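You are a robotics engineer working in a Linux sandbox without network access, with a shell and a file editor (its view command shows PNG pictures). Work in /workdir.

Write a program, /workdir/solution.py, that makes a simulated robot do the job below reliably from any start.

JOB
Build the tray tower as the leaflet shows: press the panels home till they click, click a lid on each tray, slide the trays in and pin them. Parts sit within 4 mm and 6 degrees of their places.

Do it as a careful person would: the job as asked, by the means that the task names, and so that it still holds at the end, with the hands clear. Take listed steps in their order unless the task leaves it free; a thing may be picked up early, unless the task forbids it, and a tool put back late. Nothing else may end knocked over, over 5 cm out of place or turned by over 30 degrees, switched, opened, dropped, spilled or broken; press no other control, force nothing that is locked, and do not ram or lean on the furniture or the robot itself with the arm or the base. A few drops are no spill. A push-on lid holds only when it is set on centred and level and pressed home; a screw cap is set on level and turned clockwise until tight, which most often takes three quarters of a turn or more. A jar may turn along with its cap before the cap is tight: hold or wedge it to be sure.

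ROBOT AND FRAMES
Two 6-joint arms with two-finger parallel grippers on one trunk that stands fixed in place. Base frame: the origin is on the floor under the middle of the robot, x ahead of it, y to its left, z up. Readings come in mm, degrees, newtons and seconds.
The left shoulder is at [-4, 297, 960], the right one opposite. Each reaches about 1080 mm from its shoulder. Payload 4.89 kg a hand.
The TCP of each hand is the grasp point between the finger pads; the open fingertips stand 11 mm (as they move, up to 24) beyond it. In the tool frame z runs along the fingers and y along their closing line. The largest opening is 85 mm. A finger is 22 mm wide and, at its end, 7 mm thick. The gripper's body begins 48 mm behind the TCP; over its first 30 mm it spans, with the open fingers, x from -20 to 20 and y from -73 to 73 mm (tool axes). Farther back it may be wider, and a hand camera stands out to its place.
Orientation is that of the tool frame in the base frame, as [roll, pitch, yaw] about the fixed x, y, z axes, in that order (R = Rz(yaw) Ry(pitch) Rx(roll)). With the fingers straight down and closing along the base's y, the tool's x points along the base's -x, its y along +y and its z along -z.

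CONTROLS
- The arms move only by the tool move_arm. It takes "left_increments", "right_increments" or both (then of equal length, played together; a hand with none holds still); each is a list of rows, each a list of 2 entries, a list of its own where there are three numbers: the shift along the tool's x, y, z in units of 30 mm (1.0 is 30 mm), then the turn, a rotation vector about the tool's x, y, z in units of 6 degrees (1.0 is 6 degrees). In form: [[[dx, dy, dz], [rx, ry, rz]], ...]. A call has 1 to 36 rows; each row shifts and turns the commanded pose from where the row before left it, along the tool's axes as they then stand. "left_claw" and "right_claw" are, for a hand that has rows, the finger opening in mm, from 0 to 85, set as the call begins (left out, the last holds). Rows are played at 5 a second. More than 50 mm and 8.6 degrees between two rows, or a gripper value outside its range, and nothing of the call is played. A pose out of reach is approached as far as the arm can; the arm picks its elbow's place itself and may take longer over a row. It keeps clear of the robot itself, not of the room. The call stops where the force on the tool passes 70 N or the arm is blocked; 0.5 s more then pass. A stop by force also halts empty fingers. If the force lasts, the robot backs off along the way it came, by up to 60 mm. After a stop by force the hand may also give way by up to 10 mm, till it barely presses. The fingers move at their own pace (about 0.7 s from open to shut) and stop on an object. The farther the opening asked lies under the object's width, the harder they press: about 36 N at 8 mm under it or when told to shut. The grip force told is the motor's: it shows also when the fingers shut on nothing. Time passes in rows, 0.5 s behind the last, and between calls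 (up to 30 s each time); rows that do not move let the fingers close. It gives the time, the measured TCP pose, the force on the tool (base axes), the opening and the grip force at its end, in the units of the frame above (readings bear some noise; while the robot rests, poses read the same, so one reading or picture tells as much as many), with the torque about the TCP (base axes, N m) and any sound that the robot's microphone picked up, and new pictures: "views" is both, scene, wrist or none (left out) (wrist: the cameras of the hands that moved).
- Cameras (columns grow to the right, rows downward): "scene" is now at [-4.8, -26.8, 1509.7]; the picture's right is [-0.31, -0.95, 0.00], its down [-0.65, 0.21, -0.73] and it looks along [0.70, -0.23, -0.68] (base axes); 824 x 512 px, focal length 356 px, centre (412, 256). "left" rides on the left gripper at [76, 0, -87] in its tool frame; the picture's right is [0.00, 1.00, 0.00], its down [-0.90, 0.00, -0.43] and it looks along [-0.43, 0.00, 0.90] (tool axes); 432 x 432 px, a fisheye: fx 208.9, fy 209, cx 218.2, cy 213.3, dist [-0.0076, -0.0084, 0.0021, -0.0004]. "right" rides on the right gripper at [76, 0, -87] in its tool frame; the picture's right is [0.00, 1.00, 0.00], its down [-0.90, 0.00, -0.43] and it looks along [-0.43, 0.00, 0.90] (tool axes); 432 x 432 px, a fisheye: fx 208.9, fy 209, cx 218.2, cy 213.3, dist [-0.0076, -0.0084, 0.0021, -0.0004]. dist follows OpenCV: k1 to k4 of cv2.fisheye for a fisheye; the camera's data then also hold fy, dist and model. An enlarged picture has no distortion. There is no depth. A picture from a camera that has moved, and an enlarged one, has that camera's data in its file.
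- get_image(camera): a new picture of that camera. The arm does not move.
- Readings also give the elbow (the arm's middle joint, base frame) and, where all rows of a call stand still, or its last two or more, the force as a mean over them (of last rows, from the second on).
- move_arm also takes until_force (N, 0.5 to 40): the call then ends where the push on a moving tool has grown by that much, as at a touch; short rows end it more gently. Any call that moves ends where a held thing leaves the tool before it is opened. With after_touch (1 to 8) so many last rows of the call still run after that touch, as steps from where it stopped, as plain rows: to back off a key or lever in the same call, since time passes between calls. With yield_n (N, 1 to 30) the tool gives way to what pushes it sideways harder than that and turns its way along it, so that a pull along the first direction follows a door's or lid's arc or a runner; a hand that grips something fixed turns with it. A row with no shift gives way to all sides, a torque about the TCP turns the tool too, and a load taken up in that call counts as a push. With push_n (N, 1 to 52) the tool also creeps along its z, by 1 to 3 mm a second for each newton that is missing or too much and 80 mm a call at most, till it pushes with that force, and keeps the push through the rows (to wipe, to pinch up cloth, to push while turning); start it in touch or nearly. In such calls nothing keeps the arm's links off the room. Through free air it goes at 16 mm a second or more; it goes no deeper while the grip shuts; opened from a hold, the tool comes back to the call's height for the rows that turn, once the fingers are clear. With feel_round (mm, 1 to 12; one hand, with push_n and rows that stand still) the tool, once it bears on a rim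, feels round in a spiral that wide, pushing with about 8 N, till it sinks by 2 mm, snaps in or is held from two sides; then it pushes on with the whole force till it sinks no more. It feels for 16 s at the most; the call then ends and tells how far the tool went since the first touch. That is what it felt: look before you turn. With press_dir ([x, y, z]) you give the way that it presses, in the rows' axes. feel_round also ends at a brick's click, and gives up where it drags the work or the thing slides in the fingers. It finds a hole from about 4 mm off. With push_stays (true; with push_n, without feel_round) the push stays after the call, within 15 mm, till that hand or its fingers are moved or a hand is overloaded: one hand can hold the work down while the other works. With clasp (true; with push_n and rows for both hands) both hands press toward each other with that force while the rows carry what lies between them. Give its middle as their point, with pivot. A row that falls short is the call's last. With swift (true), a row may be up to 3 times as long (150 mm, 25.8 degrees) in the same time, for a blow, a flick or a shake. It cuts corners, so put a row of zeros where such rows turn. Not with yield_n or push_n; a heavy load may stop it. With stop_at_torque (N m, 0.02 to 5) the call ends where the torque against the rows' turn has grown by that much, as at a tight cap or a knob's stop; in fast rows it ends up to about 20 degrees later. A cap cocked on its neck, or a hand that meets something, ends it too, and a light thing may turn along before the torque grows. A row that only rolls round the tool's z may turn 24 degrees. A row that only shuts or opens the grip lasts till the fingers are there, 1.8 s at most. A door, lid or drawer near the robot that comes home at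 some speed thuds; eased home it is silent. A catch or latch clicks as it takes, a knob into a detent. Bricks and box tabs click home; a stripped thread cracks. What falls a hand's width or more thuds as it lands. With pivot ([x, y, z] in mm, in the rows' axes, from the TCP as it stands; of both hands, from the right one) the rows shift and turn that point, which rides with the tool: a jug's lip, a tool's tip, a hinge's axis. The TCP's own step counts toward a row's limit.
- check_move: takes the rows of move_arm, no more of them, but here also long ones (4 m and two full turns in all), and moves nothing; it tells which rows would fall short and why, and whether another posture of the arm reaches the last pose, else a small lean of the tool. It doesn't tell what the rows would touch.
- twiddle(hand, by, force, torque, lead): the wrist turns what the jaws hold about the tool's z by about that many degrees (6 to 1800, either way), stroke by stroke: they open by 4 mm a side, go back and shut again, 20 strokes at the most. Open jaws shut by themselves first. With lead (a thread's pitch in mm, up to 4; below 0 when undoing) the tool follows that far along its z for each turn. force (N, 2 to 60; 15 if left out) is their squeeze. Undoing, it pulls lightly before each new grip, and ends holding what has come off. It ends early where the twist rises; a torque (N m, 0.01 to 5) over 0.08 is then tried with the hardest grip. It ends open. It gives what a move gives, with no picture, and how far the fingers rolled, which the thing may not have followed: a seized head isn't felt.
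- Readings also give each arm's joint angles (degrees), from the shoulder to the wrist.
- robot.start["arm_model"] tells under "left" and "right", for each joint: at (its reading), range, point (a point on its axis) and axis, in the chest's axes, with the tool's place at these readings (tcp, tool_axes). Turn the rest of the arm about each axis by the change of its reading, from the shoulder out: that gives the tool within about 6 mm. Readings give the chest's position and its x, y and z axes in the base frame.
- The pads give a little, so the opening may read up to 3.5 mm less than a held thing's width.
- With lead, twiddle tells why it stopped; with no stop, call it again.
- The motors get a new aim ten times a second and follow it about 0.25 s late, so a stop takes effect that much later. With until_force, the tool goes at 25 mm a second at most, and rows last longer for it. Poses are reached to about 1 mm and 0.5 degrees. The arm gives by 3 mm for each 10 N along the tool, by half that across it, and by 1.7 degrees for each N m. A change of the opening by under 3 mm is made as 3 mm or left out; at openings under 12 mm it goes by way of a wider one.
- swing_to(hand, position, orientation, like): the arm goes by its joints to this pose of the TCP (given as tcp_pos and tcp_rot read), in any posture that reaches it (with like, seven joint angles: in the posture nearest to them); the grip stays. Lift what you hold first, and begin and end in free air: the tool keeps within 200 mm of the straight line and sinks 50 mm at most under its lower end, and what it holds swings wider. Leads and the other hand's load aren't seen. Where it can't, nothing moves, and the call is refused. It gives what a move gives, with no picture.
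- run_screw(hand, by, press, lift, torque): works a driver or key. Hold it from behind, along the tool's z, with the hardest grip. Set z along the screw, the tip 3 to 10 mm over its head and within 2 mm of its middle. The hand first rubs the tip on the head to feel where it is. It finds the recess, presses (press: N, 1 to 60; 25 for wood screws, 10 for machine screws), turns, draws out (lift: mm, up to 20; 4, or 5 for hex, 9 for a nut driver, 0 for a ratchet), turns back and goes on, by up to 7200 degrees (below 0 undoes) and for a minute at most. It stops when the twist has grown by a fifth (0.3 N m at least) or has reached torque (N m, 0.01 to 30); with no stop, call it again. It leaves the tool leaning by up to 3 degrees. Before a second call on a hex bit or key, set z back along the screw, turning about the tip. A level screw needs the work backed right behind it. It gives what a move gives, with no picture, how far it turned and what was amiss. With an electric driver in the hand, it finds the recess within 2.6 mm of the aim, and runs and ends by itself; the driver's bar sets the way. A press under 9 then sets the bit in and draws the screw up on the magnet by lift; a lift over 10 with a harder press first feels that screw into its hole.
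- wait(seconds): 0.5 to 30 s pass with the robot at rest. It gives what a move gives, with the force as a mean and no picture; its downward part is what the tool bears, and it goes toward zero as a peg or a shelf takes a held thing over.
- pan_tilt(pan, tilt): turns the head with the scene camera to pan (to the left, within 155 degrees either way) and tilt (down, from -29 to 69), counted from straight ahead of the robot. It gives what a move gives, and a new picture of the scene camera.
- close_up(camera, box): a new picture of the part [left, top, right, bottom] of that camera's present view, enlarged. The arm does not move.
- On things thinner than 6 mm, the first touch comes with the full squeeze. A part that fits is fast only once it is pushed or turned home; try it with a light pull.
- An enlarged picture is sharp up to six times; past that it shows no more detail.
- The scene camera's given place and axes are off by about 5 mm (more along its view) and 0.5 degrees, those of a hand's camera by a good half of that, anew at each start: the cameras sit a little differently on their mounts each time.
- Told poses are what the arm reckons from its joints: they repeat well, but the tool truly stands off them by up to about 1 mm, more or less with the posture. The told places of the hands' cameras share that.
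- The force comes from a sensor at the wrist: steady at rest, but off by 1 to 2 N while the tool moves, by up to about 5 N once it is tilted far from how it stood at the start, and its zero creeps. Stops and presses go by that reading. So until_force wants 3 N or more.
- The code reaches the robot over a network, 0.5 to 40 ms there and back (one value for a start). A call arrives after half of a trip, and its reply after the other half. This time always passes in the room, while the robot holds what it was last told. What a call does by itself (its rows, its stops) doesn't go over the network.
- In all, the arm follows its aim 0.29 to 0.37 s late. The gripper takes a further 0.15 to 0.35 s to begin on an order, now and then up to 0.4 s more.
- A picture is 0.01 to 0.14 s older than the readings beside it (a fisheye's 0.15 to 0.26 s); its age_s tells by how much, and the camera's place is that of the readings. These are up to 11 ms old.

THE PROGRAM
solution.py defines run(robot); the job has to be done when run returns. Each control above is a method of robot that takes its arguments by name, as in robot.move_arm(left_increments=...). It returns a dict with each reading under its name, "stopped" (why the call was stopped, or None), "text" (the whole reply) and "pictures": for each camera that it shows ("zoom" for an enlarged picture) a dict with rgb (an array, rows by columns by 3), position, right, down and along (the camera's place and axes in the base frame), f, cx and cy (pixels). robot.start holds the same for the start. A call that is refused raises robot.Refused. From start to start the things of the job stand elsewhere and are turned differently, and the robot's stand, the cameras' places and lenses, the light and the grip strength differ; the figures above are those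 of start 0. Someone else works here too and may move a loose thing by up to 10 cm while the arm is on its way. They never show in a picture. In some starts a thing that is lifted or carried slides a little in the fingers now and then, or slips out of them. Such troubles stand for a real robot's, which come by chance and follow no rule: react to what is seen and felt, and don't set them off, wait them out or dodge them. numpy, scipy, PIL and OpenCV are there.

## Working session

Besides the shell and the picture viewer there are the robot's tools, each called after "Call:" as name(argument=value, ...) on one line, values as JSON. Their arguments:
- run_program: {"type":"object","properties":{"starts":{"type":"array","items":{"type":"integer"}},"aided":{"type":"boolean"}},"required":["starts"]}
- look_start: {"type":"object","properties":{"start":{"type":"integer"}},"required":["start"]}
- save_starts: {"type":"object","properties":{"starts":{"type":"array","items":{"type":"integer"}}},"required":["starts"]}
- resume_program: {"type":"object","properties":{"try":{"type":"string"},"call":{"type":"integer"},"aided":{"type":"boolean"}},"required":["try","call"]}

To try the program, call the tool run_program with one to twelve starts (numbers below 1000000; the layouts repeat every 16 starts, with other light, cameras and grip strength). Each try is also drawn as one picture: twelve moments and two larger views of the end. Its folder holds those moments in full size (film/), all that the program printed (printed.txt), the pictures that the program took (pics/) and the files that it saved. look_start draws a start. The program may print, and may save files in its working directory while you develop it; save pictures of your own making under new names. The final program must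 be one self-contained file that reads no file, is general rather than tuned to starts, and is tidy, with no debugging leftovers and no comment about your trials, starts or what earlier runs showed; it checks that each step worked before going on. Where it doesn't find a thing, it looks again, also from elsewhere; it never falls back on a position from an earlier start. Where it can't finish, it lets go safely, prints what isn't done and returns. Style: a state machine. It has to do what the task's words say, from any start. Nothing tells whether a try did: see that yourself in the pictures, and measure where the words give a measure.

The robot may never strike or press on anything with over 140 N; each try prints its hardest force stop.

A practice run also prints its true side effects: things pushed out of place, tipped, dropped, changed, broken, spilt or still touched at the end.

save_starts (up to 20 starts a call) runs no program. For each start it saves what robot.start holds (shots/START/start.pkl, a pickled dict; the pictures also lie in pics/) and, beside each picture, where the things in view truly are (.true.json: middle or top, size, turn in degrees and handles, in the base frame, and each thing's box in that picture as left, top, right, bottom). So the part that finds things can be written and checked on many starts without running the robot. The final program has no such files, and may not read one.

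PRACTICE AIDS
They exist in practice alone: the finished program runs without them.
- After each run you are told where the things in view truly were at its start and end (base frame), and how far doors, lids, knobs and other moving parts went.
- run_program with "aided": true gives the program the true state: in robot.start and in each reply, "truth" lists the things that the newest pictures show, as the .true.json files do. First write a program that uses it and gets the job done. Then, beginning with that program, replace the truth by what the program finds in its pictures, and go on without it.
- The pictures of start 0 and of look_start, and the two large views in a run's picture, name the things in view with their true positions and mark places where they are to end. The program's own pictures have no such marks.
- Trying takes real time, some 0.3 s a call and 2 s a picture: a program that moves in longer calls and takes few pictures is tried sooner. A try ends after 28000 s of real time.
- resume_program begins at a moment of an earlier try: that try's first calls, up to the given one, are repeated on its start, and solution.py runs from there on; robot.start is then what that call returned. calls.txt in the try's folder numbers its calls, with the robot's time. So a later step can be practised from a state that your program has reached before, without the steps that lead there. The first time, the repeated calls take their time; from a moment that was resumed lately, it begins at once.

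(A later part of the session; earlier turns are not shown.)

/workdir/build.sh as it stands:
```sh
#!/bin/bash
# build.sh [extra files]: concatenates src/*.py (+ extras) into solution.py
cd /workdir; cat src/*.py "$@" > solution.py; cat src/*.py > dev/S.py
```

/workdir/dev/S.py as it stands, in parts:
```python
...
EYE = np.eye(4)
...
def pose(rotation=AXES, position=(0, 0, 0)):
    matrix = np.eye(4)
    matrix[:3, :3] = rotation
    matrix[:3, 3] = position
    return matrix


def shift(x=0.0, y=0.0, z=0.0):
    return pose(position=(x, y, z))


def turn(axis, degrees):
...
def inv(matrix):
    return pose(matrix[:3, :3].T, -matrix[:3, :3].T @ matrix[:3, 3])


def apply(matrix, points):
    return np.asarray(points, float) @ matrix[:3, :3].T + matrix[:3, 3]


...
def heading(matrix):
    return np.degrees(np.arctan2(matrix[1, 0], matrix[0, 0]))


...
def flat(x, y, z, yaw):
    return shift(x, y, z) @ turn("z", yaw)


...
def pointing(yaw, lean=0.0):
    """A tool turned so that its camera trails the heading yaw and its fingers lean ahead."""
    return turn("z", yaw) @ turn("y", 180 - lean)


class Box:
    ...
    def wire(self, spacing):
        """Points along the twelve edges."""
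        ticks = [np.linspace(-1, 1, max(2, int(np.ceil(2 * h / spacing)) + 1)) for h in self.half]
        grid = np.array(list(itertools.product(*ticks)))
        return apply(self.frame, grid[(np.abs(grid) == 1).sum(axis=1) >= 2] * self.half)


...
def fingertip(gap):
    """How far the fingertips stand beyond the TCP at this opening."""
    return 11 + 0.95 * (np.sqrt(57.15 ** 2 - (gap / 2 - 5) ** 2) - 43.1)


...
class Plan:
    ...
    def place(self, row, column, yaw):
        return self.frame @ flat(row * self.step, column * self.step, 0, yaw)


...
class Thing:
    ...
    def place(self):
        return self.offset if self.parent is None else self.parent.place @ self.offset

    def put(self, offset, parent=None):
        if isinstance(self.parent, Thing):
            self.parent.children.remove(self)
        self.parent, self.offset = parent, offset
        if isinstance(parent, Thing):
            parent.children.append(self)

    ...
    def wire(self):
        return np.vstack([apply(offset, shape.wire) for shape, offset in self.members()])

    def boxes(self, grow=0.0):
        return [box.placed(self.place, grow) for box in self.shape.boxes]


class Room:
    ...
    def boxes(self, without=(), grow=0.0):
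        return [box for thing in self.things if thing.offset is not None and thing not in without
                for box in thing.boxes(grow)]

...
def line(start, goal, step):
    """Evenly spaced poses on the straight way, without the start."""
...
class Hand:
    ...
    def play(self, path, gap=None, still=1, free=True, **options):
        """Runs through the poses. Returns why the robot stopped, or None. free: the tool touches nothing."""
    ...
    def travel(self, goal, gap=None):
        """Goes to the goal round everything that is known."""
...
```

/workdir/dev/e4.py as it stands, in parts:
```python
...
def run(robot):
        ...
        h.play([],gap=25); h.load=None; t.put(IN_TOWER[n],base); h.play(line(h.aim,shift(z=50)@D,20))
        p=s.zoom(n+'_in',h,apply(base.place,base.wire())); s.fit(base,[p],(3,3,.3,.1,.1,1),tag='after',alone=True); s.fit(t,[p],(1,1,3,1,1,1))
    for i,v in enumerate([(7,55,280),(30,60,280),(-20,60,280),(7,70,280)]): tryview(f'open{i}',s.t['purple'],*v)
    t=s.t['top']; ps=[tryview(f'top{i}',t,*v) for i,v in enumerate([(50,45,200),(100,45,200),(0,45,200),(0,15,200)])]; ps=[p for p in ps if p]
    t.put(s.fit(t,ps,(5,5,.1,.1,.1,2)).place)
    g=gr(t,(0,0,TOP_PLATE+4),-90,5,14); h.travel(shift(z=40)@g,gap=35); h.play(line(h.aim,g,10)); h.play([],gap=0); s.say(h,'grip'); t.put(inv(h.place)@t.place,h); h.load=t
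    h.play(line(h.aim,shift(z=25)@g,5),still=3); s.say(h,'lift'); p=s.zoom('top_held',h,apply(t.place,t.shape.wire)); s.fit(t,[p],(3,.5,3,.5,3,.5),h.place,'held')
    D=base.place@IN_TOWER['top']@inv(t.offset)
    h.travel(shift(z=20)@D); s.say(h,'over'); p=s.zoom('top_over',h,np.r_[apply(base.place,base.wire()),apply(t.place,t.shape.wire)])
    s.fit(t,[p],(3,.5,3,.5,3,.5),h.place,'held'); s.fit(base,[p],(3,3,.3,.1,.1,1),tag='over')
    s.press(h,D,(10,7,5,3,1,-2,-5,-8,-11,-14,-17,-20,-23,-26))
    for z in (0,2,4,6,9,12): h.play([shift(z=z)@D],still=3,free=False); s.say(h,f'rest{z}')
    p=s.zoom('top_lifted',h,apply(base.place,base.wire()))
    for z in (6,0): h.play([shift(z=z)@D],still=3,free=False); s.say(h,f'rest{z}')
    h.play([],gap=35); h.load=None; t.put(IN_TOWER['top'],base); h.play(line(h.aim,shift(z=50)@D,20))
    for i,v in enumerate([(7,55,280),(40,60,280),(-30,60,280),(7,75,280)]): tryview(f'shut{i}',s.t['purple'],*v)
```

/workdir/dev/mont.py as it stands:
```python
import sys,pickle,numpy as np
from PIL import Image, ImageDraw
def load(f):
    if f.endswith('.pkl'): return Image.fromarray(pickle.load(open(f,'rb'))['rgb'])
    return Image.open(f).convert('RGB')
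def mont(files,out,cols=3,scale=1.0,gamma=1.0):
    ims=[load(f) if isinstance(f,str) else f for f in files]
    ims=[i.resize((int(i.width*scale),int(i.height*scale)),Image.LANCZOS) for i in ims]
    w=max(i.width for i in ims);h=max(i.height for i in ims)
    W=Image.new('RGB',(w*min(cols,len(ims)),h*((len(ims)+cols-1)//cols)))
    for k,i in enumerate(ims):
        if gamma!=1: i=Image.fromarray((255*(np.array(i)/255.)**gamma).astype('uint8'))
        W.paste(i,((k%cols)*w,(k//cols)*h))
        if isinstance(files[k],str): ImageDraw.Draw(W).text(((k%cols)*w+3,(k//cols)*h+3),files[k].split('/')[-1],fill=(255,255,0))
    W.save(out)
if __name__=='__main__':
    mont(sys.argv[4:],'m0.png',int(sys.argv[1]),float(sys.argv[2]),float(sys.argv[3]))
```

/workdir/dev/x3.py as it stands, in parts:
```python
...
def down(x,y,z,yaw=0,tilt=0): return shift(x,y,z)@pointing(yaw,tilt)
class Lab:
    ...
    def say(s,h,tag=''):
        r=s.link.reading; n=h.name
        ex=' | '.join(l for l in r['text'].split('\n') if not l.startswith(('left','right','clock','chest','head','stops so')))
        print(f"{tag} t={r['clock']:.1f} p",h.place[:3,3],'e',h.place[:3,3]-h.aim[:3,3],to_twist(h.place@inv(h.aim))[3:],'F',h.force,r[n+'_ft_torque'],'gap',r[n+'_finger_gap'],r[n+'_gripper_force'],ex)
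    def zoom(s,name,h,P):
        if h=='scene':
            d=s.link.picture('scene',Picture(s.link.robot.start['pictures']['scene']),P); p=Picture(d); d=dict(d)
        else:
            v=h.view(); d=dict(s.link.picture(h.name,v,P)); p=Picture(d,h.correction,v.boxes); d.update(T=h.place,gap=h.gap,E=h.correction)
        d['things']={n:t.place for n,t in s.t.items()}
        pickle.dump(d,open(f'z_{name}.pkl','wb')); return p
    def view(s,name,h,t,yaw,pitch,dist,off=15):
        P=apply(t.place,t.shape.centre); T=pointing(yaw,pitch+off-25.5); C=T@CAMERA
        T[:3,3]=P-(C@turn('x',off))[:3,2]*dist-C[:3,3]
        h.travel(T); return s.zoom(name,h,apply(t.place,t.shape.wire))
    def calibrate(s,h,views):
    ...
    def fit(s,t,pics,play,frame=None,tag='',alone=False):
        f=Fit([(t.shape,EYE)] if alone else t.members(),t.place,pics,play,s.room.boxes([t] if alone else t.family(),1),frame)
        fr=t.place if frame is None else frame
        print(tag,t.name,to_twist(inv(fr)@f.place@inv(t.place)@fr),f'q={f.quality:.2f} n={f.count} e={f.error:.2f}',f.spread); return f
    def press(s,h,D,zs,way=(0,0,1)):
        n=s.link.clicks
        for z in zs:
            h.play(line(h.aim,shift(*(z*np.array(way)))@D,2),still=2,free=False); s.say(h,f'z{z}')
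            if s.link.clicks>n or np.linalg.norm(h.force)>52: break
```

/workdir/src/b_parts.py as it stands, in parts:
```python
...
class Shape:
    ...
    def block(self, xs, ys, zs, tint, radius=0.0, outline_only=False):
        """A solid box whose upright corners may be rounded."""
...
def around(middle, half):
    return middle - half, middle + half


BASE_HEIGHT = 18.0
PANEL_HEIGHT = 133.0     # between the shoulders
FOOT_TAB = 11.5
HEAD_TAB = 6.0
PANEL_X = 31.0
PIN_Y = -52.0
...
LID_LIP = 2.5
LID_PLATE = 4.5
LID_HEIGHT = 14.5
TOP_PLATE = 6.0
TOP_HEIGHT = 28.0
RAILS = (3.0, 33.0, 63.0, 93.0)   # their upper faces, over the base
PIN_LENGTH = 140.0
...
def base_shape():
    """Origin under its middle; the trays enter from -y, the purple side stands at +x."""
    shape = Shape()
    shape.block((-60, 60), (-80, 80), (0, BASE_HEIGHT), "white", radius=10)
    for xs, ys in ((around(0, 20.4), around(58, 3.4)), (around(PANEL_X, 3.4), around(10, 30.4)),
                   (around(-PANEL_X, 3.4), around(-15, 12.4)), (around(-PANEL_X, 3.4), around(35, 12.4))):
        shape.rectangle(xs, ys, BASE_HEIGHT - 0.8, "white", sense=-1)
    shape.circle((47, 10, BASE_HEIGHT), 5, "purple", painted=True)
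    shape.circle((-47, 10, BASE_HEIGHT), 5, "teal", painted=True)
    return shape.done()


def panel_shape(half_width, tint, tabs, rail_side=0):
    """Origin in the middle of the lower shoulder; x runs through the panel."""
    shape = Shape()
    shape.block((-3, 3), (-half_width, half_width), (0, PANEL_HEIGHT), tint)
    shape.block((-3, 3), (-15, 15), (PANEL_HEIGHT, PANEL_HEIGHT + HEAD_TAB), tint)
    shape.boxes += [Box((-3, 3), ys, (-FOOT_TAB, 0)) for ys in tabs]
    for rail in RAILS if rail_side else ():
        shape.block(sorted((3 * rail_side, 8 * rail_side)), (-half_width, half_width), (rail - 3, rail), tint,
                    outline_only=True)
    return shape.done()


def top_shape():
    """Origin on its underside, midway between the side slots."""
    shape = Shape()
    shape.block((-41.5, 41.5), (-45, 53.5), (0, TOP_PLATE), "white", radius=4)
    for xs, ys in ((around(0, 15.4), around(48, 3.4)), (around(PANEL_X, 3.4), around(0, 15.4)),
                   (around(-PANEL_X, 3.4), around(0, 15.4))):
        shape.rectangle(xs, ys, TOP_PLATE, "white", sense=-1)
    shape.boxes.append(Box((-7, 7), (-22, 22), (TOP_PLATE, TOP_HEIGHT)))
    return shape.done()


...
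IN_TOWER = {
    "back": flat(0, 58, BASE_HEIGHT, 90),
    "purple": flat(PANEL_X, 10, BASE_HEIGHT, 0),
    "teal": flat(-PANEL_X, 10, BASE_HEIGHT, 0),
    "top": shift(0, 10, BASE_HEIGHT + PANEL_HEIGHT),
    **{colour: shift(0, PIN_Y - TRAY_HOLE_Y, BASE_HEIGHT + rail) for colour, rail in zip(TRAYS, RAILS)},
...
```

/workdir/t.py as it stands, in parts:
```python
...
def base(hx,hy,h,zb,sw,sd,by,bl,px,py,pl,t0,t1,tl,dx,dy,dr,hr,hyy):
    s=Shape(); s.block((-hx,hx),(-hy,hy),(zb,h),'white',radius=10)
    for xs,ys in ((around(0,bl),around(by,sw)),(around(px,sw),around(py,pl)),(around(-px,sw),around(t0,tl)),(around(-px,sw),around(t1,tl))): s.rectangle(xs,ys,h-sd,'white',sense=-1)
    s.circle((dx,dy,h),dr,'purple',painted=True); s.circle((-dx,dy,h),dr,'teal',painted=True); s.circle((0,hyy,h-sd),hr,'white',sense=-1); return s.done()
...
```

View /workdir/m0.png

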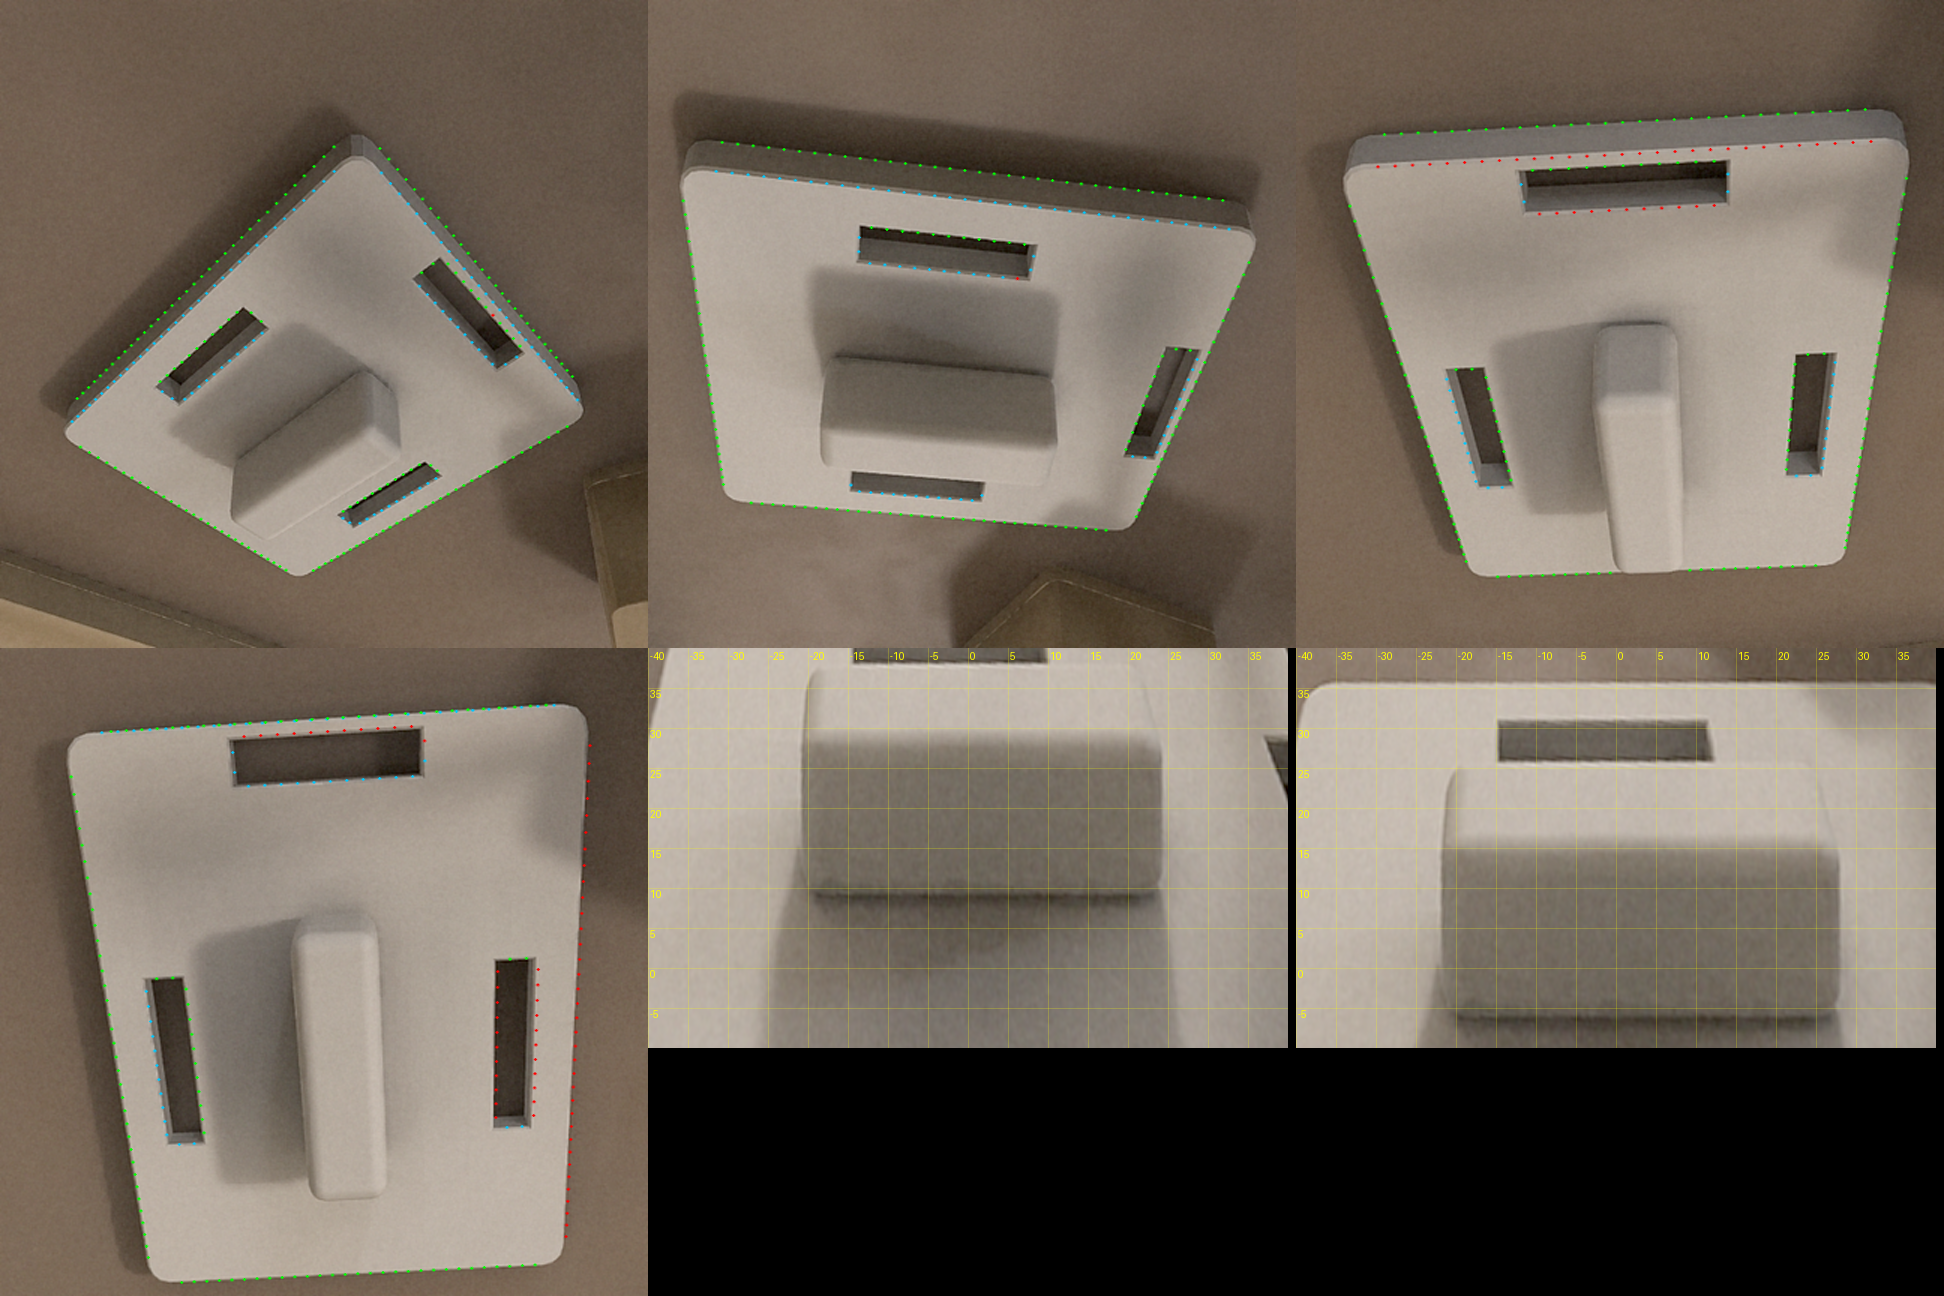

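View /workdir/m1.png

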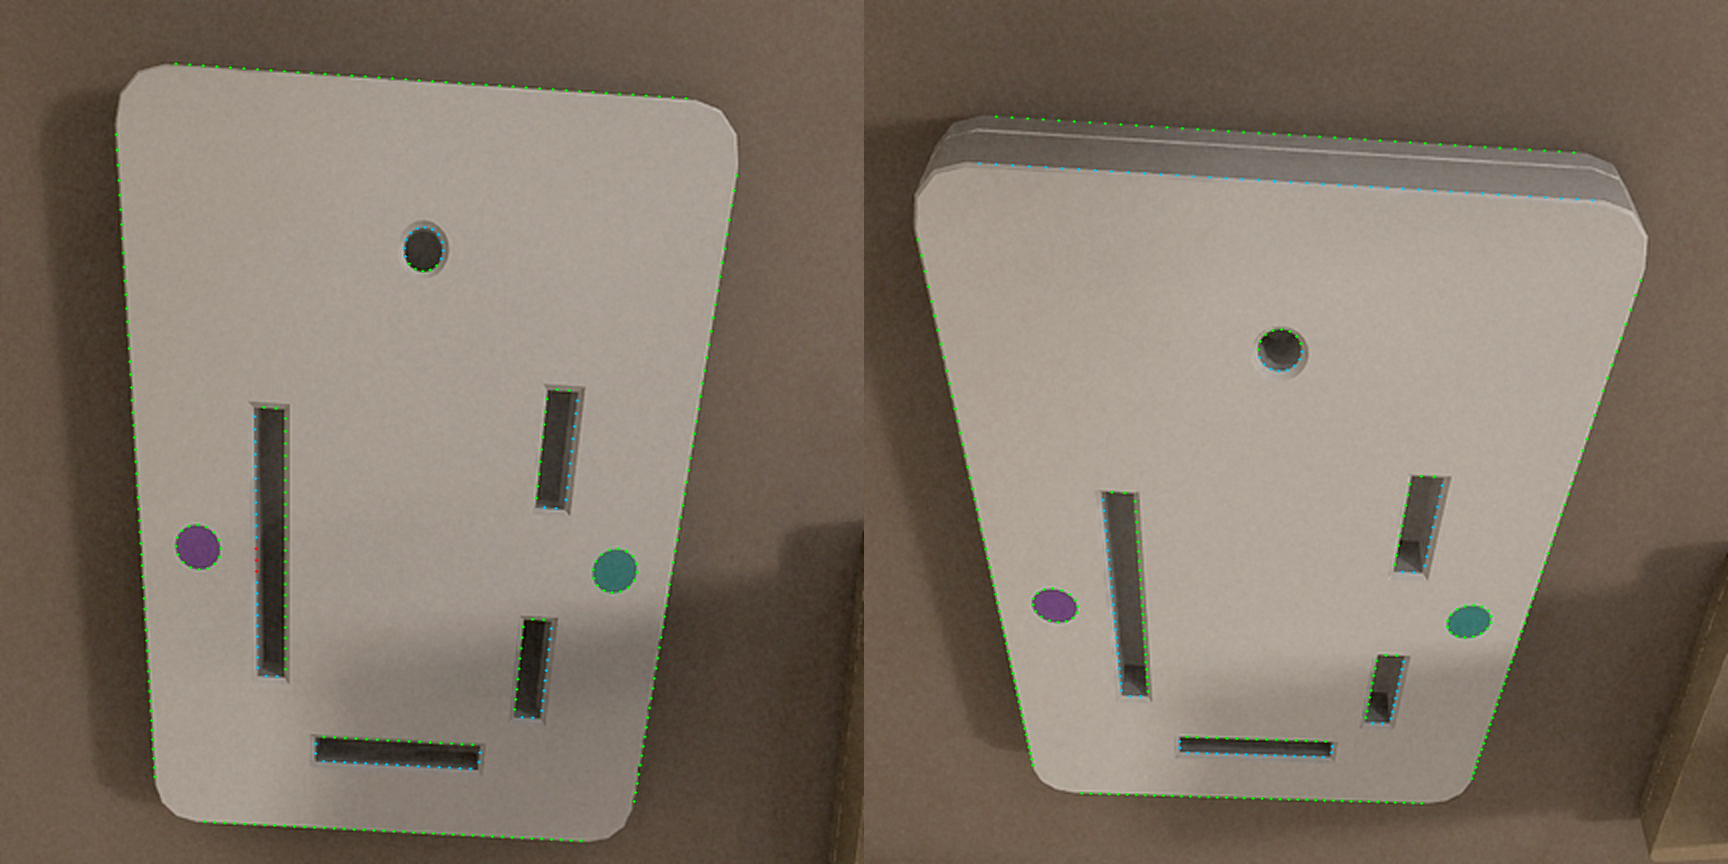

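```bash
cd /workdir && python3 - <<'E'
p='/workdir/src/b_parts.py'; s=open(p).read()
s=s.replace('PANEL_HEIGHT = 133.0','PANEL_HEIGHT = 132.0').replace('HEAD_TAB = 6.0','HEAD_TAB = 7.5').replace('TOP_PLATE = 6.0','TOP_PLATE = 8.0').replace('(3.0, 33.0, 63.0, 93.0)','(4.0, 36.0, 68.0, 100.0)')
s=s.replace('around(58, 3.4)','around(58.5, 3.4)').replace('flat(0, 58, BASE_HEIGHT, 90)','flat(0, 58.5, BASE_HEIGHT, 90)').replace('around(48, 3.4)','around(48.5, 3.4)')
s=s.replace('shape.block((-41.5, 41.5), (-45, 53.5)','shape.block((-41.7, 41.7), (-44.8, 53.8)').replace('(rail - 3, rail)','(rail - 4, rail)')
s=s.replace("shape.block(sorted((3 * rail_side, 8 * rail_side)), (-half_width, half_width)","shape.block(sorted((3 * rail_side, 8 * rail_side)), (4 - half_width, half_width)")
s=s.replace("shape.block((-3, 3), (-15, 15), (PANEL_HEIGHT, PANEL_HEIGHT + HEAD_TAB), tint)\n    shape.boxes += [Box((-3, 3), ys, (-FOOT_TAB, 0)) for ys in tabs]","shape.boxes.append(Box((-3, 3), (-15, 15), (PANEL_HEIGHT, PANEL_HEIGHT + HEAD_TAB)))\n    shape.boxes += [Box((-3, 3), ys, (-FOOT_TAB, 0)) for ys in tabs]")
open(p,'w').write(s)
E
cat > dev/e5.py <<'E'
def gr(t,local,yaw,lean,gap):
    return shift(*apply(t.place,local))@pointing(heading(t.place)+yaw,lean)@shift(z=-fingertip(gap))
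def run(robot):
    s=Lab(robot); h=s.R; base=s.t['base']
    s.L.travel(down(420,590,1150))
    s.calibrate(h,[(10,10,240),(10,40,240),(70,30,240),(-45,30,240)])
    def tryview(n,t,*a):
        try: return s.view(n,h,t,*a)
        except Setback as e: print(n,a,e)
    def take(t,g,gap,lift=25):
        h.travel(shift(z=35)@g,gap=gap); h.play(line(h.aim,g,10)); h.play([],gap=0); s.say(h,'grip '+t.name); t.put(inv(h.place)@t.place,h); h.load=t
        h.play(line(h.aim,shift(z=lift)@g,5),still=3); s.say(h,'lift')
    def rebase(tag):
        p=s.zoom(tag,h,np.r_[apply(base.place,base.wire())]); f=s.fit(base,[p],(3,3,.3,.1,.1,1),tag=tag,alone=True); base.put(f.place)
    for n,yaw,lean in (('back',90,10),('purple',90,10),('teal',90,20)):
        t=s.t[n]
        G=lambda: gr(t,(0,0,PANEL_HEIGHT-20),yaw,lean,6)
        p1=s.view(n+'_a',h,t,50,40,300); t.put(s.fit(t,[p1],(5,5,.1,.1,.1,2)).place); take(t,G(),30)
        D=base.place@IN_TOWER[n]@inv(t.offset)
        h.travel(base.place@shift(y=-14*(n!='back'),z=20)@inv(base.place)@D)
        h.play(line(h.aim,shift(z=15)@D,4)); s.press(h,D,(2,-5,-8,-11,-14,-17))
        h.play([D],free=False); h.play([],gap=25); h.load=None; t.put(IN_TOWER[n],base); h.play(line(h.aim,shift(z=50)@D,20)); rebase(n+'_in')
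    t=s.t['top']; t.put(s.fit(t,[tryview('top',t,0,15,200)],(5,5,.1,.1,.1,2)).place)
    take(t,gr(t,(0,0,TOP_PLATE+3),90,0,14),35)
    D=base.place@IN_TOWER['top']@inv(t.offset)
    h.travel(shift(z=20)@D); s.say(h,'over'); p=s.zoom('top_over',h,np.r_[apply(base.place,base.wire()),apply(t.place,t.shape.wire)])
    s.fit(t,[p],(3,.5,3,.5,3,.5),h.place,'held'); s.fit(base,[p],(3,3,.3,.1,.1,1),tag='over')
    s.press(h,D,(10,7,5,3,1,-2,-5,-8,-11,-14,-17,-20,-23,-26))
    for z in (0,2,4,6,9,12): h.play([shift(z=z)@D],still=3,free=False); s.say(h,f'rest{z}')
    p=s.zoom('top_lifted',h,apply(base.place,base.wire())); s.fit(base,[p],(3,3,10,1,1,1),tag='lifted')
    for z in (6,0): h.play([shift(z=z)@D],still=3,free=False); s.say(h,f'rest{z}')
    h.play([],gap=35); h.load=None; t.put(IN_TOWER['top'],base); h.play(line(h.aim,shift(z=50)@D,20))
    tryview('shut',s.t['purple'],7,55,280); rebase('shut1')
    for lid,n,ly in (('lid1','green',90),('lid0','blue',-90)):
        t=s.t[lid]; tray=s.t[n]
        ps=[tryview(f'{n}{i}',tray,*v) for i,v in enumerate([(0,15,170),(0,50,170),(60,50,170),(-50,50,170)][:4 if n=='green' else 1])]; ps=[p for p in ps if p]; tray.put(s.fit(tray,ps,(5,5,.1,.1,.1,2)).place)
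        ps=[tryview(f'{lid}{i}',t,*v) for i,v in enumerate([(0,25,170),(0,60,170),(60,60,170),(-50,50,170)][:4 if n=='green' else 1])]; ps=[p for p in ps if p]; t.put(s.fit(t,ps,(5,5,.1,.1,.1,2)).place)
        take(t,gr(t,(0,0,LID_PLATE+2),ly,0,12),30)
        F=EYE if ly==90 else turn('z',180)
        D=tray.place@shift(z=14-LID_LIP)@F@inv(t.offset)
        h.travel(shift(z=20)@D); p=s.zoom(n+'_lidover',h,np.r_[apply(tray.place,tray.wire()),apply(t.place,t.shape.wire)]); s.fit(t,[p],(3,.5,3,.5,3,.5),h.place,'held'); s.fit(tray,[p],(3,3,.3,.1,.1,1),tag='over')
        s.press(h,D,(6,4,2,0,-2,-5,-8,-11,-14,-17,-20,-23))
        for z in (0,3,6,0): h.play([shift(z=z)@D],still=3,free=False); s.say(h,f'rest{z}')
        h.play([],gap=30); h.load=None; t.put(shift(z=14-LID_LIP),tray); h.play(line(h.aim,shift(z=40)@D,20))
        ps=[tryview(f'{n}_lidded{i}',tray,*v) for i,v in enumerate([(0,50,170),(60,55,170)][:2 if n=='green' else 1])]
        tray.put(s.fit(tray,ps,(5,5,.1,.1,.1,2)).place); s.fit(t,ps,(2,2,3,1,1,1))
        take(tray,gr(tray,(0,-59,7.5),90,30,26),40)
        p=s.zoom(n+'_held',h,apply(tray.place,tray.wire())); s.fit(tray,[p],(3,.5,3,.5,3,.5),h.place,'held')
        slot=IN_TOWER['green' if n=='green' else 'yellow']; D=base.place@slot@inv(tray.offset); Y=base.place[:3,1]
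        h.travel(shift(*(-105*Y+(0,0,2)))@D); p=s.zoom(n+'_front',h,np.r_[apply(base.place,base.wire()),apply(tray.place,tray.wire())]); s.fit(tray,[p],(3,.5,3,.5,3,.5),h.place,'held'); s.fit(base,[p],(3,3,.3,.1,.1,1),tag='front')
        for y in (-92,-85,-75,-60,-40,-20,-10,-5,-2,0,2,4,6):
            h.play(line(h.aim,shift(*(y*Y+(0,0,1)))@D,4),still=2,free=False); s.say(h,f'y{y}')
            if np.linalg.norm(h.force)>7: break
        h.play([D],still=2,free=False); s.say(h,'home'); h.play([],gap=36); h.load=None; tray.put(slot,base); h.play(line(h.aim,shift(*(-60*Y))@D,20)); rebase(n+'_in')
    t=s.t['pin']; ps=[tryview(f'pin{i}',t,*v) for i,v in enumerate([(45,60,220),(90,45,220),(10,45,220)])]
    b=s.t['block']; b.put(s.fit(b,[p for p in ps if p],(5,5,.1,.1,.1,2),alone=True).place)
    g=shift(*apply(t.place,(0,0,140-14)))@pointing(7,0)@shift(z=-fingertip(18)); take(t,g,35,55)
    s.zoom('pin_held',h,apply(t.place,t.wire()))
    D=shift(*apply(base.place,(0,PIN_Y,5)))@pose(t.place[:3,:3])@inv(t.offset)
    h.travel(shift(z=70)@D); s.zoom('pin_over',h,np.r_[apply(base.place,base.wire()),apply(t.place,t.wire())])
    s.press(h,D,(64,60,55,45,32,28,24,18,14,10,6,3,0,-2,-4,-6))
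    h.play([D],free=False); h.play([],gap=35); h.load=None; t.put(shift(0,PIN_Y,5),base); h.play(line(h.aim,shift(z=50)@D,20))
    for i,v in enumerate([(7,65,280),(50,60,280)]): tryview(f'end{i}',s.t['purple'],*v)
E
sed -i "s/if s.link.clicks>n or np.linalg.norm(h.force)>52: break/if s.link.clicks>n or np.linalg.norm(h.force)>45: break/" dev/x3.py
./build.sh dev/x3.py dev/e5.py
```

```text
(no output)
```

Call:
run_program(starts=[2], aided=true)

```text
start 2: the program crashed; ended at 213 s after 124 calls; force stops 0; side effects: none; picture: runs/008_start2/film.png
truly, at the start (base frame, mm): tower base middle [773.0, -150.0, 749.0], turned -83.0 degrees; green drill tray middle [601.0, -421.0, 747.0], turned -89.0 degrees; yellow drill tray middle [574.0, -188.0, 747.0], turned 65.0 degrees; red drill tray middle [609.0, -510.0, 747.0], turned -91.0 degrees; blue drill tray middle [585.0, -344.0, 747.0], turned -84.0 degrees; locking pin middle [576.0, 125.0, 815.0], turned -109.0 degrees; teal tower side middle [764.0, 157.0, 822.0], turned -76.0 degrees; tower back middle [785.0, 77.0, 822.0], turned -76.0 degrees; purple tower side middle [805.0, -3.0, 822.0], turned -76.0 degrees; tower top middle [633.0, 22.0, 754.0], turned 93.0 degrees; tray lid middle [753.0, -429.0, 747.0], turned 8.0 degrees; tray lid middle [822.0, -302.0, 747.0], turned -106.0 degrees; tray lid middle [885.0, -514.0, 747.0], turned -180.0 degrees; tray lid middle [874.0, -405.0, 747.0], turned 108.0 degrees; pin block middle [576.0, 125.0, 762.0], turned -109.0 degrees; panel rack middle [785.0, 77.0, 749.0], turned -76.0 degrees
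truly, at the end (base frame, mm): tower base middle [774.0, -150.0, 749.0], turned -83.0 degrees; green drill tray middle [603.0, -422.0, 747.0], turned -87.0 degrees; yellow drill tray middle [574.0, -188.0, 747.0], turned 65.0 degrees; red drill tray middle [609.0, -510.0, 747.0], turned -91.0 degrees; blue drill tray middle [585.0, -344.0, 747.0], turned -84.0 degrees; locking pin middle [576.0, 125.0, 815.0], turned -109.0 degrees; teal tower side middle [780.0, -121.0, 822.0], turned -83.0 degrees; tower back middle [832.0, -143.0, 822.0], turned -83.0 degrees; purple tower side middle [787.0, -177.0, 822.0], turned -84.0 degrees; tower top middle [558.0, 30.0, 754.0], turned 94.0 degrees; tray lid middle [753.0, -429.0, 747.0], turned 8.0 degrees; tray lid middle [615.0, -420.0, 761.0], turned -90.0 degrees; tray lid middle [885.0, -514.0, 747.0], turned -180.0 degrees; tray lid middle [874.0, -405.0, 747.0], turned 108.0 degrees
0.17, 0.08] gap 12.0 40.4 
z-8 t=196.6 p [ 616.6 -420.5  784.4] e [ 0.52  0.06 10.16] [-0.    0.2  -0.21] F [-1.8  0.2 23.1] [0.01, 0.24, 0.05] gap 12.0 40.7 
z-11 t=198.0 p [ 616.7 -420.6  784.3] e [ 0.62 -0.04 13.06] [ 0.09  0.3  -0.21] F [-4.6  0.1 31.5] [0.11, 0.29, 0.0] gap 12.0 40.9 
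z-14 t=199.5 p [ 616.9 -420.7  784.1] e [ 0.82 -0.14 15.86] [ 0.1   0.2  -0.21] F [-6.2  0.1 38.5] [0.19, 0.34, -0.01] gap 12.0 41.1 
z-17 t=200.9 p [ 616.8 -420.9  784. ] e [ 0.72 -0.34 18.76] [ 0.19  0.3  -0.21] F [-7.2  0.5 43.6] [0.19, 0.44, 0.0] gap 12.0 40.8 
z-20 t=202.3 p [ 617.  -421.   783.9] e [ 0.92 -0.44 21.66] [ 0.19  0.3  -0.21] F [-8.4  0.7 50.8] [0.24, 0.57, 0.0] gap 12.0 40.7 
rest0 t=203.7 p [ 615.9 -420.2  784.2] e [-0.18  0.36  1.96] [ 0.1   0.1  -0.21] F [-0.6 -0.2  4.3] [0.03, -0.08, 0.01] gap 12.0 40.9 
rest3 t=205.2 p [ 615.6 -420.2  784.9] e [-0.48  0.36 -0.34] [-0.    0.2  -0.21] F [0.3 0.4 0.7] [-0.07, 0.03, 0.0] gap 12.0 41.0 
rest6 t=206.6 p [ 616.1 -420.2  789. ] e [0.02 0.36 0.76] [-0.    0.2  -0.21] F [0.  0.2 0. ] [-0.05, -0.01, 0.0] gap 12.0 40.8 
rest0 t=208.0 p [ 615.9 -420.3  784.1] e [-0.18  0.26  1.86] [ 0.1   0.1  -0.21] F [-0.7  0.5  4.9] [0.03, -0.09, 0.02] gap 12.0 40.9 
green_lidded1 (60, 55, 170) the right hand finds no clear way
Traceback (most recent call last):
  File "solution.py", line 1033, in run
    tray.put(s.fit(tray,ps,(5,5,.1,.1,.1,2)).place); s.fit(t,ps,(2,2,3,1,1,1))
             ~~~~~^^^^^^^^^^^^^^^^^^^^^^^^^^
  File "solution.py", line 980, in fit
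    f=Fit([(t.shape,EYE)] if alone else t.members(),t.place,pics,play,s.room.boxes([t] if alone else t.family(),1),frame)
  File "solution.py", line 439, in __init__
    self.search()
    ~~~~~~~~~~~^^
  File "solution.py", line 456, in search
    traces = self.traces(1)
  File "solution.py", line 448, in traces
    found.append(Trace(shape, self.place @ offset, picture, self.blockers + others, reach,
                 ~~~~~^^^^^^^^^^^^^^^^^^^^^^^^^^^^^^^^^^^^^^^^^^^^^^^^^^^^^^^^^^^^^^^^^^^^
  File "solution.py", line 362, in __init__
    to_eye = unit(picture.eye - points)
                  ^^^^^^^^^^^
AttributeError: 'NoneType' object has no attribute 'eye'
```

```bash
cd /workdir && cut -c1-200 runs/008_start2/printed.txt | sed -n '18,70p'; python3 dev/mont.py 5 0.9 0.7 runs/008_start2/z_top*.pkl runs/008_start2/z_green*.pkl runs/008_start2/z_lid*.pkl
```

```text
z-5 t=93.2 p [ 771.5 -119.   893.6] e [0.43 0.23 5.95] [ 0.02 -0.09 -0.34] F [-0.6 -0.4  8.6] [-0.08, 0.22, 0.0] gap 6.1 39.2 
z-8 t=94.7 p [ 771.4 -119.5  892.7] e [ 0.33 -0.27  8.05] [ 0.11 -0.07 -0.31] F [-1.8 -1.4 12.2] [-0.05, 0.24, -0.01] gap 6.1 39.6 heard: snap
teal_in base [ 0.62 -0.38  0.27  0.   -0.    0.03] q=1.00 n=176 e=0.17 [0.09 0.06 0.22 0.09 0.1  0.08]
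 top [-0.58 -0.5   0.1  -0.03  0.01 -0.12] q=0.99 n=235 e=0.60 [0.04 0.03 0.09 0.09 0.1  0.07]
grip top t=112.4 p [637.   22.2 775.4] e [-0.43  0.3  -0.01] [-0.11 -0.01 -0.04] F [0.1 0.  0.6] [0.0, 0.01, 0.01] gap 0.0 33.5 
lift t=114.8 p [638.   22.  800.5] e [0.18 0.25 0.07] [-0.15 -0.01 -0.06] F [ 0.   0.1 -0.2] [-0.04, -0.01, 0.0] gap 0.0 33.2 
over t=123.9 p [ 784.4 -150.4  945.1] e [ 0.59  0.02 -0.34] [ 0.11  0.05 -0.  ] F [-0.2 -0.4  0.3] [0.06, -0.04, 0.0] gap 0.0 32.6 
held top [-1.33  0.24  0.73 -0.14  0.15 -0.03] q=0.16 n=156 e=0.45 [0.38 0.27 0.35 0.41 0.85 0.31]
over base [-1.05  0.74 -0.02 -0.06 -0.04  0.24] q=0.97 n=300 e=0.48 [0.11 0.09 0.24 0.05 0.06 0.12]
z10 t=126.1 p [ 784.1 -150.5  935. ] e [ 0.49 -0.07 -0.55] [0.14 0.07 0.1 ] F [-0.1 -0.3  0.6] [0.04, -0.02, 0.0] gap 0.0 33.4 
z7 t=127.6 p [ 784.1 -150.4  932. ] e [ 0.49  0.03 -0.55] [0.14 0.07 0.1 ] F [ 0.  -0.2  0.7] [0.01, 0.0, 0.0] gap 0.0 32.6 
z5 t=128.8 p [ 784.4 -150.4  930.2] e [ 0.79  0.03 -0.35] [0.14 0.07 0.1 ] F [ 0.3 -0.5  1. ] [0.06, 0.04, 0.0] gap 0.0 33.4 
z3 t=130.0 p [ 784.2 -150.4  928. ] e [ 0.59  0.03 -0.55] [0.14 0.07 0.1 ] F [-0.5 -0.2  0.6] [0.03, -0.08, 0.01] gap 0.0 33.3 
z1 t=131.2 p [ 784.2 -150.4  926. ] e [ 0.59  0.03 -0.55] [0.14 0.07 0.1 ] F [0.2 0.1 0.8] [-0.02, 0.01, -0.01] gap 0.0 32.9 
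z-2 t=132.7 p [ 784.3 -150.5  923.3] e [ 0.69 -0.07 -0.25] [0.14 0.07 0.1 ] F [-0.1 -0.3  0.6] [0.03, -0.02, 0.01] gap 0.0 32.5 
z-5 t=134.1 p [ 784.3 -150.4  920.3] e [ 0.69  0.03 -0.25] [0.14 0.07 0.1 ] F [ 0.  -0.1  0.8] [0.0, -0.01, 0.0] gap 0.0 32.6 
z-8 t=135.5 p [ 784.3 -150.4  917.6] e [0.69 0.03 0.05] [0.14 0.07 0.1 ] F [-0.5 -0.1  0.9] [0.01, -0.08, -0.01] gap 0.0 33.2 
z-11 t=136.9 p [ 784.5 -150.3  914.4] e [ 0.89  0.13 -0.15] [0.14 0.07 0.1 ] F [0.2 0.2 1.2] [-0.05, 0.02, -0.01] gap 0.0 33.0 
z-14 t=138.4 p [ 784.4 -150.4  911.7] e [0.79 0.03 0.15] [0.14 0.07 0.1 ] F [0.3 0.3 0.7] [-0.05, 0.04, 0.01] gap 0.0 32.7 
z-17 t=139.8 p [ 784.3 -150.4  908.5] e [ 0.69  0.03 -0.05] [0.14 0.07 0.1 ] F [-0.3  0.1  0.6] [-0.04, -0.06, -0.01] gap 0.0 33.0 
z-20 t=141.2 p [ 784.3 -150.5  905.3] e [ 0.69 -0.07 -0.25] [0.14 0.07 0.1 ] F [-0.2  0.2  1. ] [-0.03, -0.03, 0.02] gap 0.0 33.5 
z-23 t=142.6 p [ 784.2 -150.7  902.2] e [ 0.59 -0.27 -0.35] [0.14 0.07 0.1 ] F [0.  0.1 0.9] [-0.03, -0.01, -0.01] gap 0.0 32.6 
z-26 t=144.1 p [ 784.5 -150.4  899.4] e [ 0.89  0.03 -0.15] [0.14 0.07 0.1 ] F [-0.3  0.3  0.5] [-0.05, -0.05, -0.01] gap 0.0 32.5 
rest0 t=145.5 p [ 784.  -150.3  925.6] e [0.39 0.13 0.05] [0.14 0.07 0.1 ] F [ 0.  -0.1  0.2] [-0.01, -0.02, -0.01] gap 0.0 33.0 
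rest2 t=146.9 p [ 783.8 -150.4  927.4] e [ 0.19  0.03 -0.15] [0.14 0.07 0.1 ] F [-0.2  0.  -0.1] [-0.02, -0.03, 0.0] gap 0.0 33.1 
rest4 t=148.3 p [ 783.9 -150.3  929.6] e [0.29 0.13 0.05] [0.14 0.07 0.1 ] F [-0.1 -0.2  0.1] [0.01, -0.03, -0.01] gap 0.0 32.8 
rest6 t=149.8 p [ 783.8 -150.5  931.4] e [ 0.19 -0.07 -0.15] [0.14 0.07 0.1 ] F [ 0.  -0.1 -0.3] [-0.02, -0.01, -0.02] gap 0.0 33.1 
rest9 t=151.2 p [ 783.8 -150.4  934.6] e [0.19 0.03 0.05] [0.14 0.07 0.1 ] F [-0.3  0.1  0. ] [-0.04, -0.06, -0.02] gap 0.0 32.5 
rest12 t=152.6 p [ 783.6 -150.3  937.7] e [-0.01  0.13  0.15] [0.14 0.07 0.1 ] F [0.  0.2 0. ] [-0.03, 0.0, -0.01] gap 0.0 32.9 
lifted base [-1.05  0.6  -0.29 -0.16 -0.13  0.04] q=0.94 n=297 e=0.47 [0.11 0.08 0.38 0.06 0.06 0.12]
rest6 t=154.2 p [ 783.8 -150.3  931.3] e [ 0.19  0.13 -0.25] [0.14 0.07 0.1 ] F [-0.4  0.4  0.4] [-0.07, -0.07, 0.01] gap 0.0 33.0 
rest0 t=155.6 p [ 783.7 -150.2  925.3] e [ 0.09  0.23 -0.25] [0.14 0.07 0.1 ] F [ 0.  -0.2  1. ] [0.02, 0.0, 0.01] gap 0.0 32.9 
shut1 base [-0.7   0.31 -0.22  0.03  0.   -0.12] q=1.00 n=201 e=0.43 [0.07 0.18 0.19 0.09 0.09 0.1 ]
green2 (60, 50, 170) the right hand finds no clear way
 green [ 0.05  0.18  0.03 -0.02 -0.01 -0.36] q=0.65 n=351 e=0.33 [0.04 0.06 0.06 0.07 0.09 0.05]
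lid12 (60, 60, 170) the right hand finds no clear way
lid13 (-50, 50, 170) the right hand finds no clear way
 lid1 [-0.23  0.59 -0.   -0.01 -0.01 -0.27] q=0.51 n=192 e=0.23 [0.04 0.1  0.1  0.06 0.09 0.08]
grip lid1 t=181.1 p [ 822.6 -301.7  770.7] e [-0.02  0.14 -0.06] [ 0.09 -0.09  0.17] F [-0.5 -0.2  1.2] [0.03, -0.08, 0.0] gap 12.0 41.1 
lift t=183.5 p [ 823.1 -301.8  795.9] e [0.35 0.11 0.05] [ 0.12 -0.11  0.2 ] F [-0.2 -0.4 -0.3] [0.05, -0.05, 0.0] gap 12.0 40.8 
held lid1 [ 0.82  0.67 -1.45 -0.34 -0.15 -0.09] q=1.00 n=59 e=0.15 [0.11 0.23 0.17 0.41 0.22 0.16]
over green [ 0.02  0.45 -0.01  0.01  0.   -0.1 ] q=0.96 n=45 e=0.34 [0.31 0.06 0.27 0.1  0.1  0.29]
z6 t=188.8 p [ 616.1 -420.4  788.2] e [ 0.02  0.16 -0.04] [-0.11  0.29 -0.21] F [-0.2 -0.1  0.6] [0.0, -0.04, 0.01] gap 12.0 41.0 
z4 t=190.1 p [ 616.1 -420.7  786.3] e [ 0.02 -0.14  0.06] [-0.11  0.29 -0.21] F [0.  0.3 0.7] [-0.06, -0.03, 0.0] gap 12.0 40.7 
z2 t=191.3 p [ 616.1 -420.4  784.6] e [0.02 0.16 0.36] [-0.1   0.19 -0.21] F [-0.1 -0.4  2. ] [0.04, -0.07, -0.01] gap 12.0 40.8 
z0 t=192.5 p [ 616.2 -420.4  784.5] e [0.12 0.16 2.26] [-0.    0.2  -0.21] F [0.  0.3 5.6] [0.07, 0.0, 0.01] gap 12.0 41.1 
z-2 t=193.8 p [ 616.6 -420.4  784.5] e [0.52 0.16 4.26] [-0.    0.2  -0.21] F [-0.3  0.5  9.9] [0.06, 0.0, 0.07] gap 12.0 41.6 
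z-5 t=195.2 p [ 616.6 -420.5  784.5] e [0.52 0.06 7.26] [-0.    0.2  -0.21] F [-0.2 -0.2 16.1] [-0.03, 0.17, 0.08] gap 12.0 40.4 
z-8 t=196.6 p [ 616.6 -420.5  784.4] e [ 0.52  0.06 10.16] [-0.    0.2  -0.21] F [-1.8  0.2 23.1] [0.01, 0.24, 0.05] gap 12.0 40.7 
z-11 t=198.0 p [ 616.7 -420.6  784.3] e [ 0.62 -0.04 13.06] [ 0.09  0.3  -0.21] F [-4.6  0.1 31.5] [0.11, 0.29, 0.0] gap 12.0 40.9 
z-14 t=199.5 p [ 616.9 -420.7  784.1] e [ 0.82 -0.14 15.86] [ 0.1   0.2  -0.21] F [-6.2  0.1 38.5] [0.19, 0.34, -0.01] gap 12.0 41.1 
z-17 t=200.9 p [ 616.8 -420.9  784. ] e [ 0.72 -0.34 18.76] [ 0.19  0.3  -0.21] F [-7.2  0.5 43.6] [0.19, 0.44, 0.0] gap 12.0 40.8 
z-20 t=202.3 p [ 617.  -421.   783.9] e [ 0.92 -0.44 21.66] [ 0.19  0.3  -0.21] F [-8.4  0.7 50.8] [0.24, 0.57, 0.0] gap 12.0 40.7 
```

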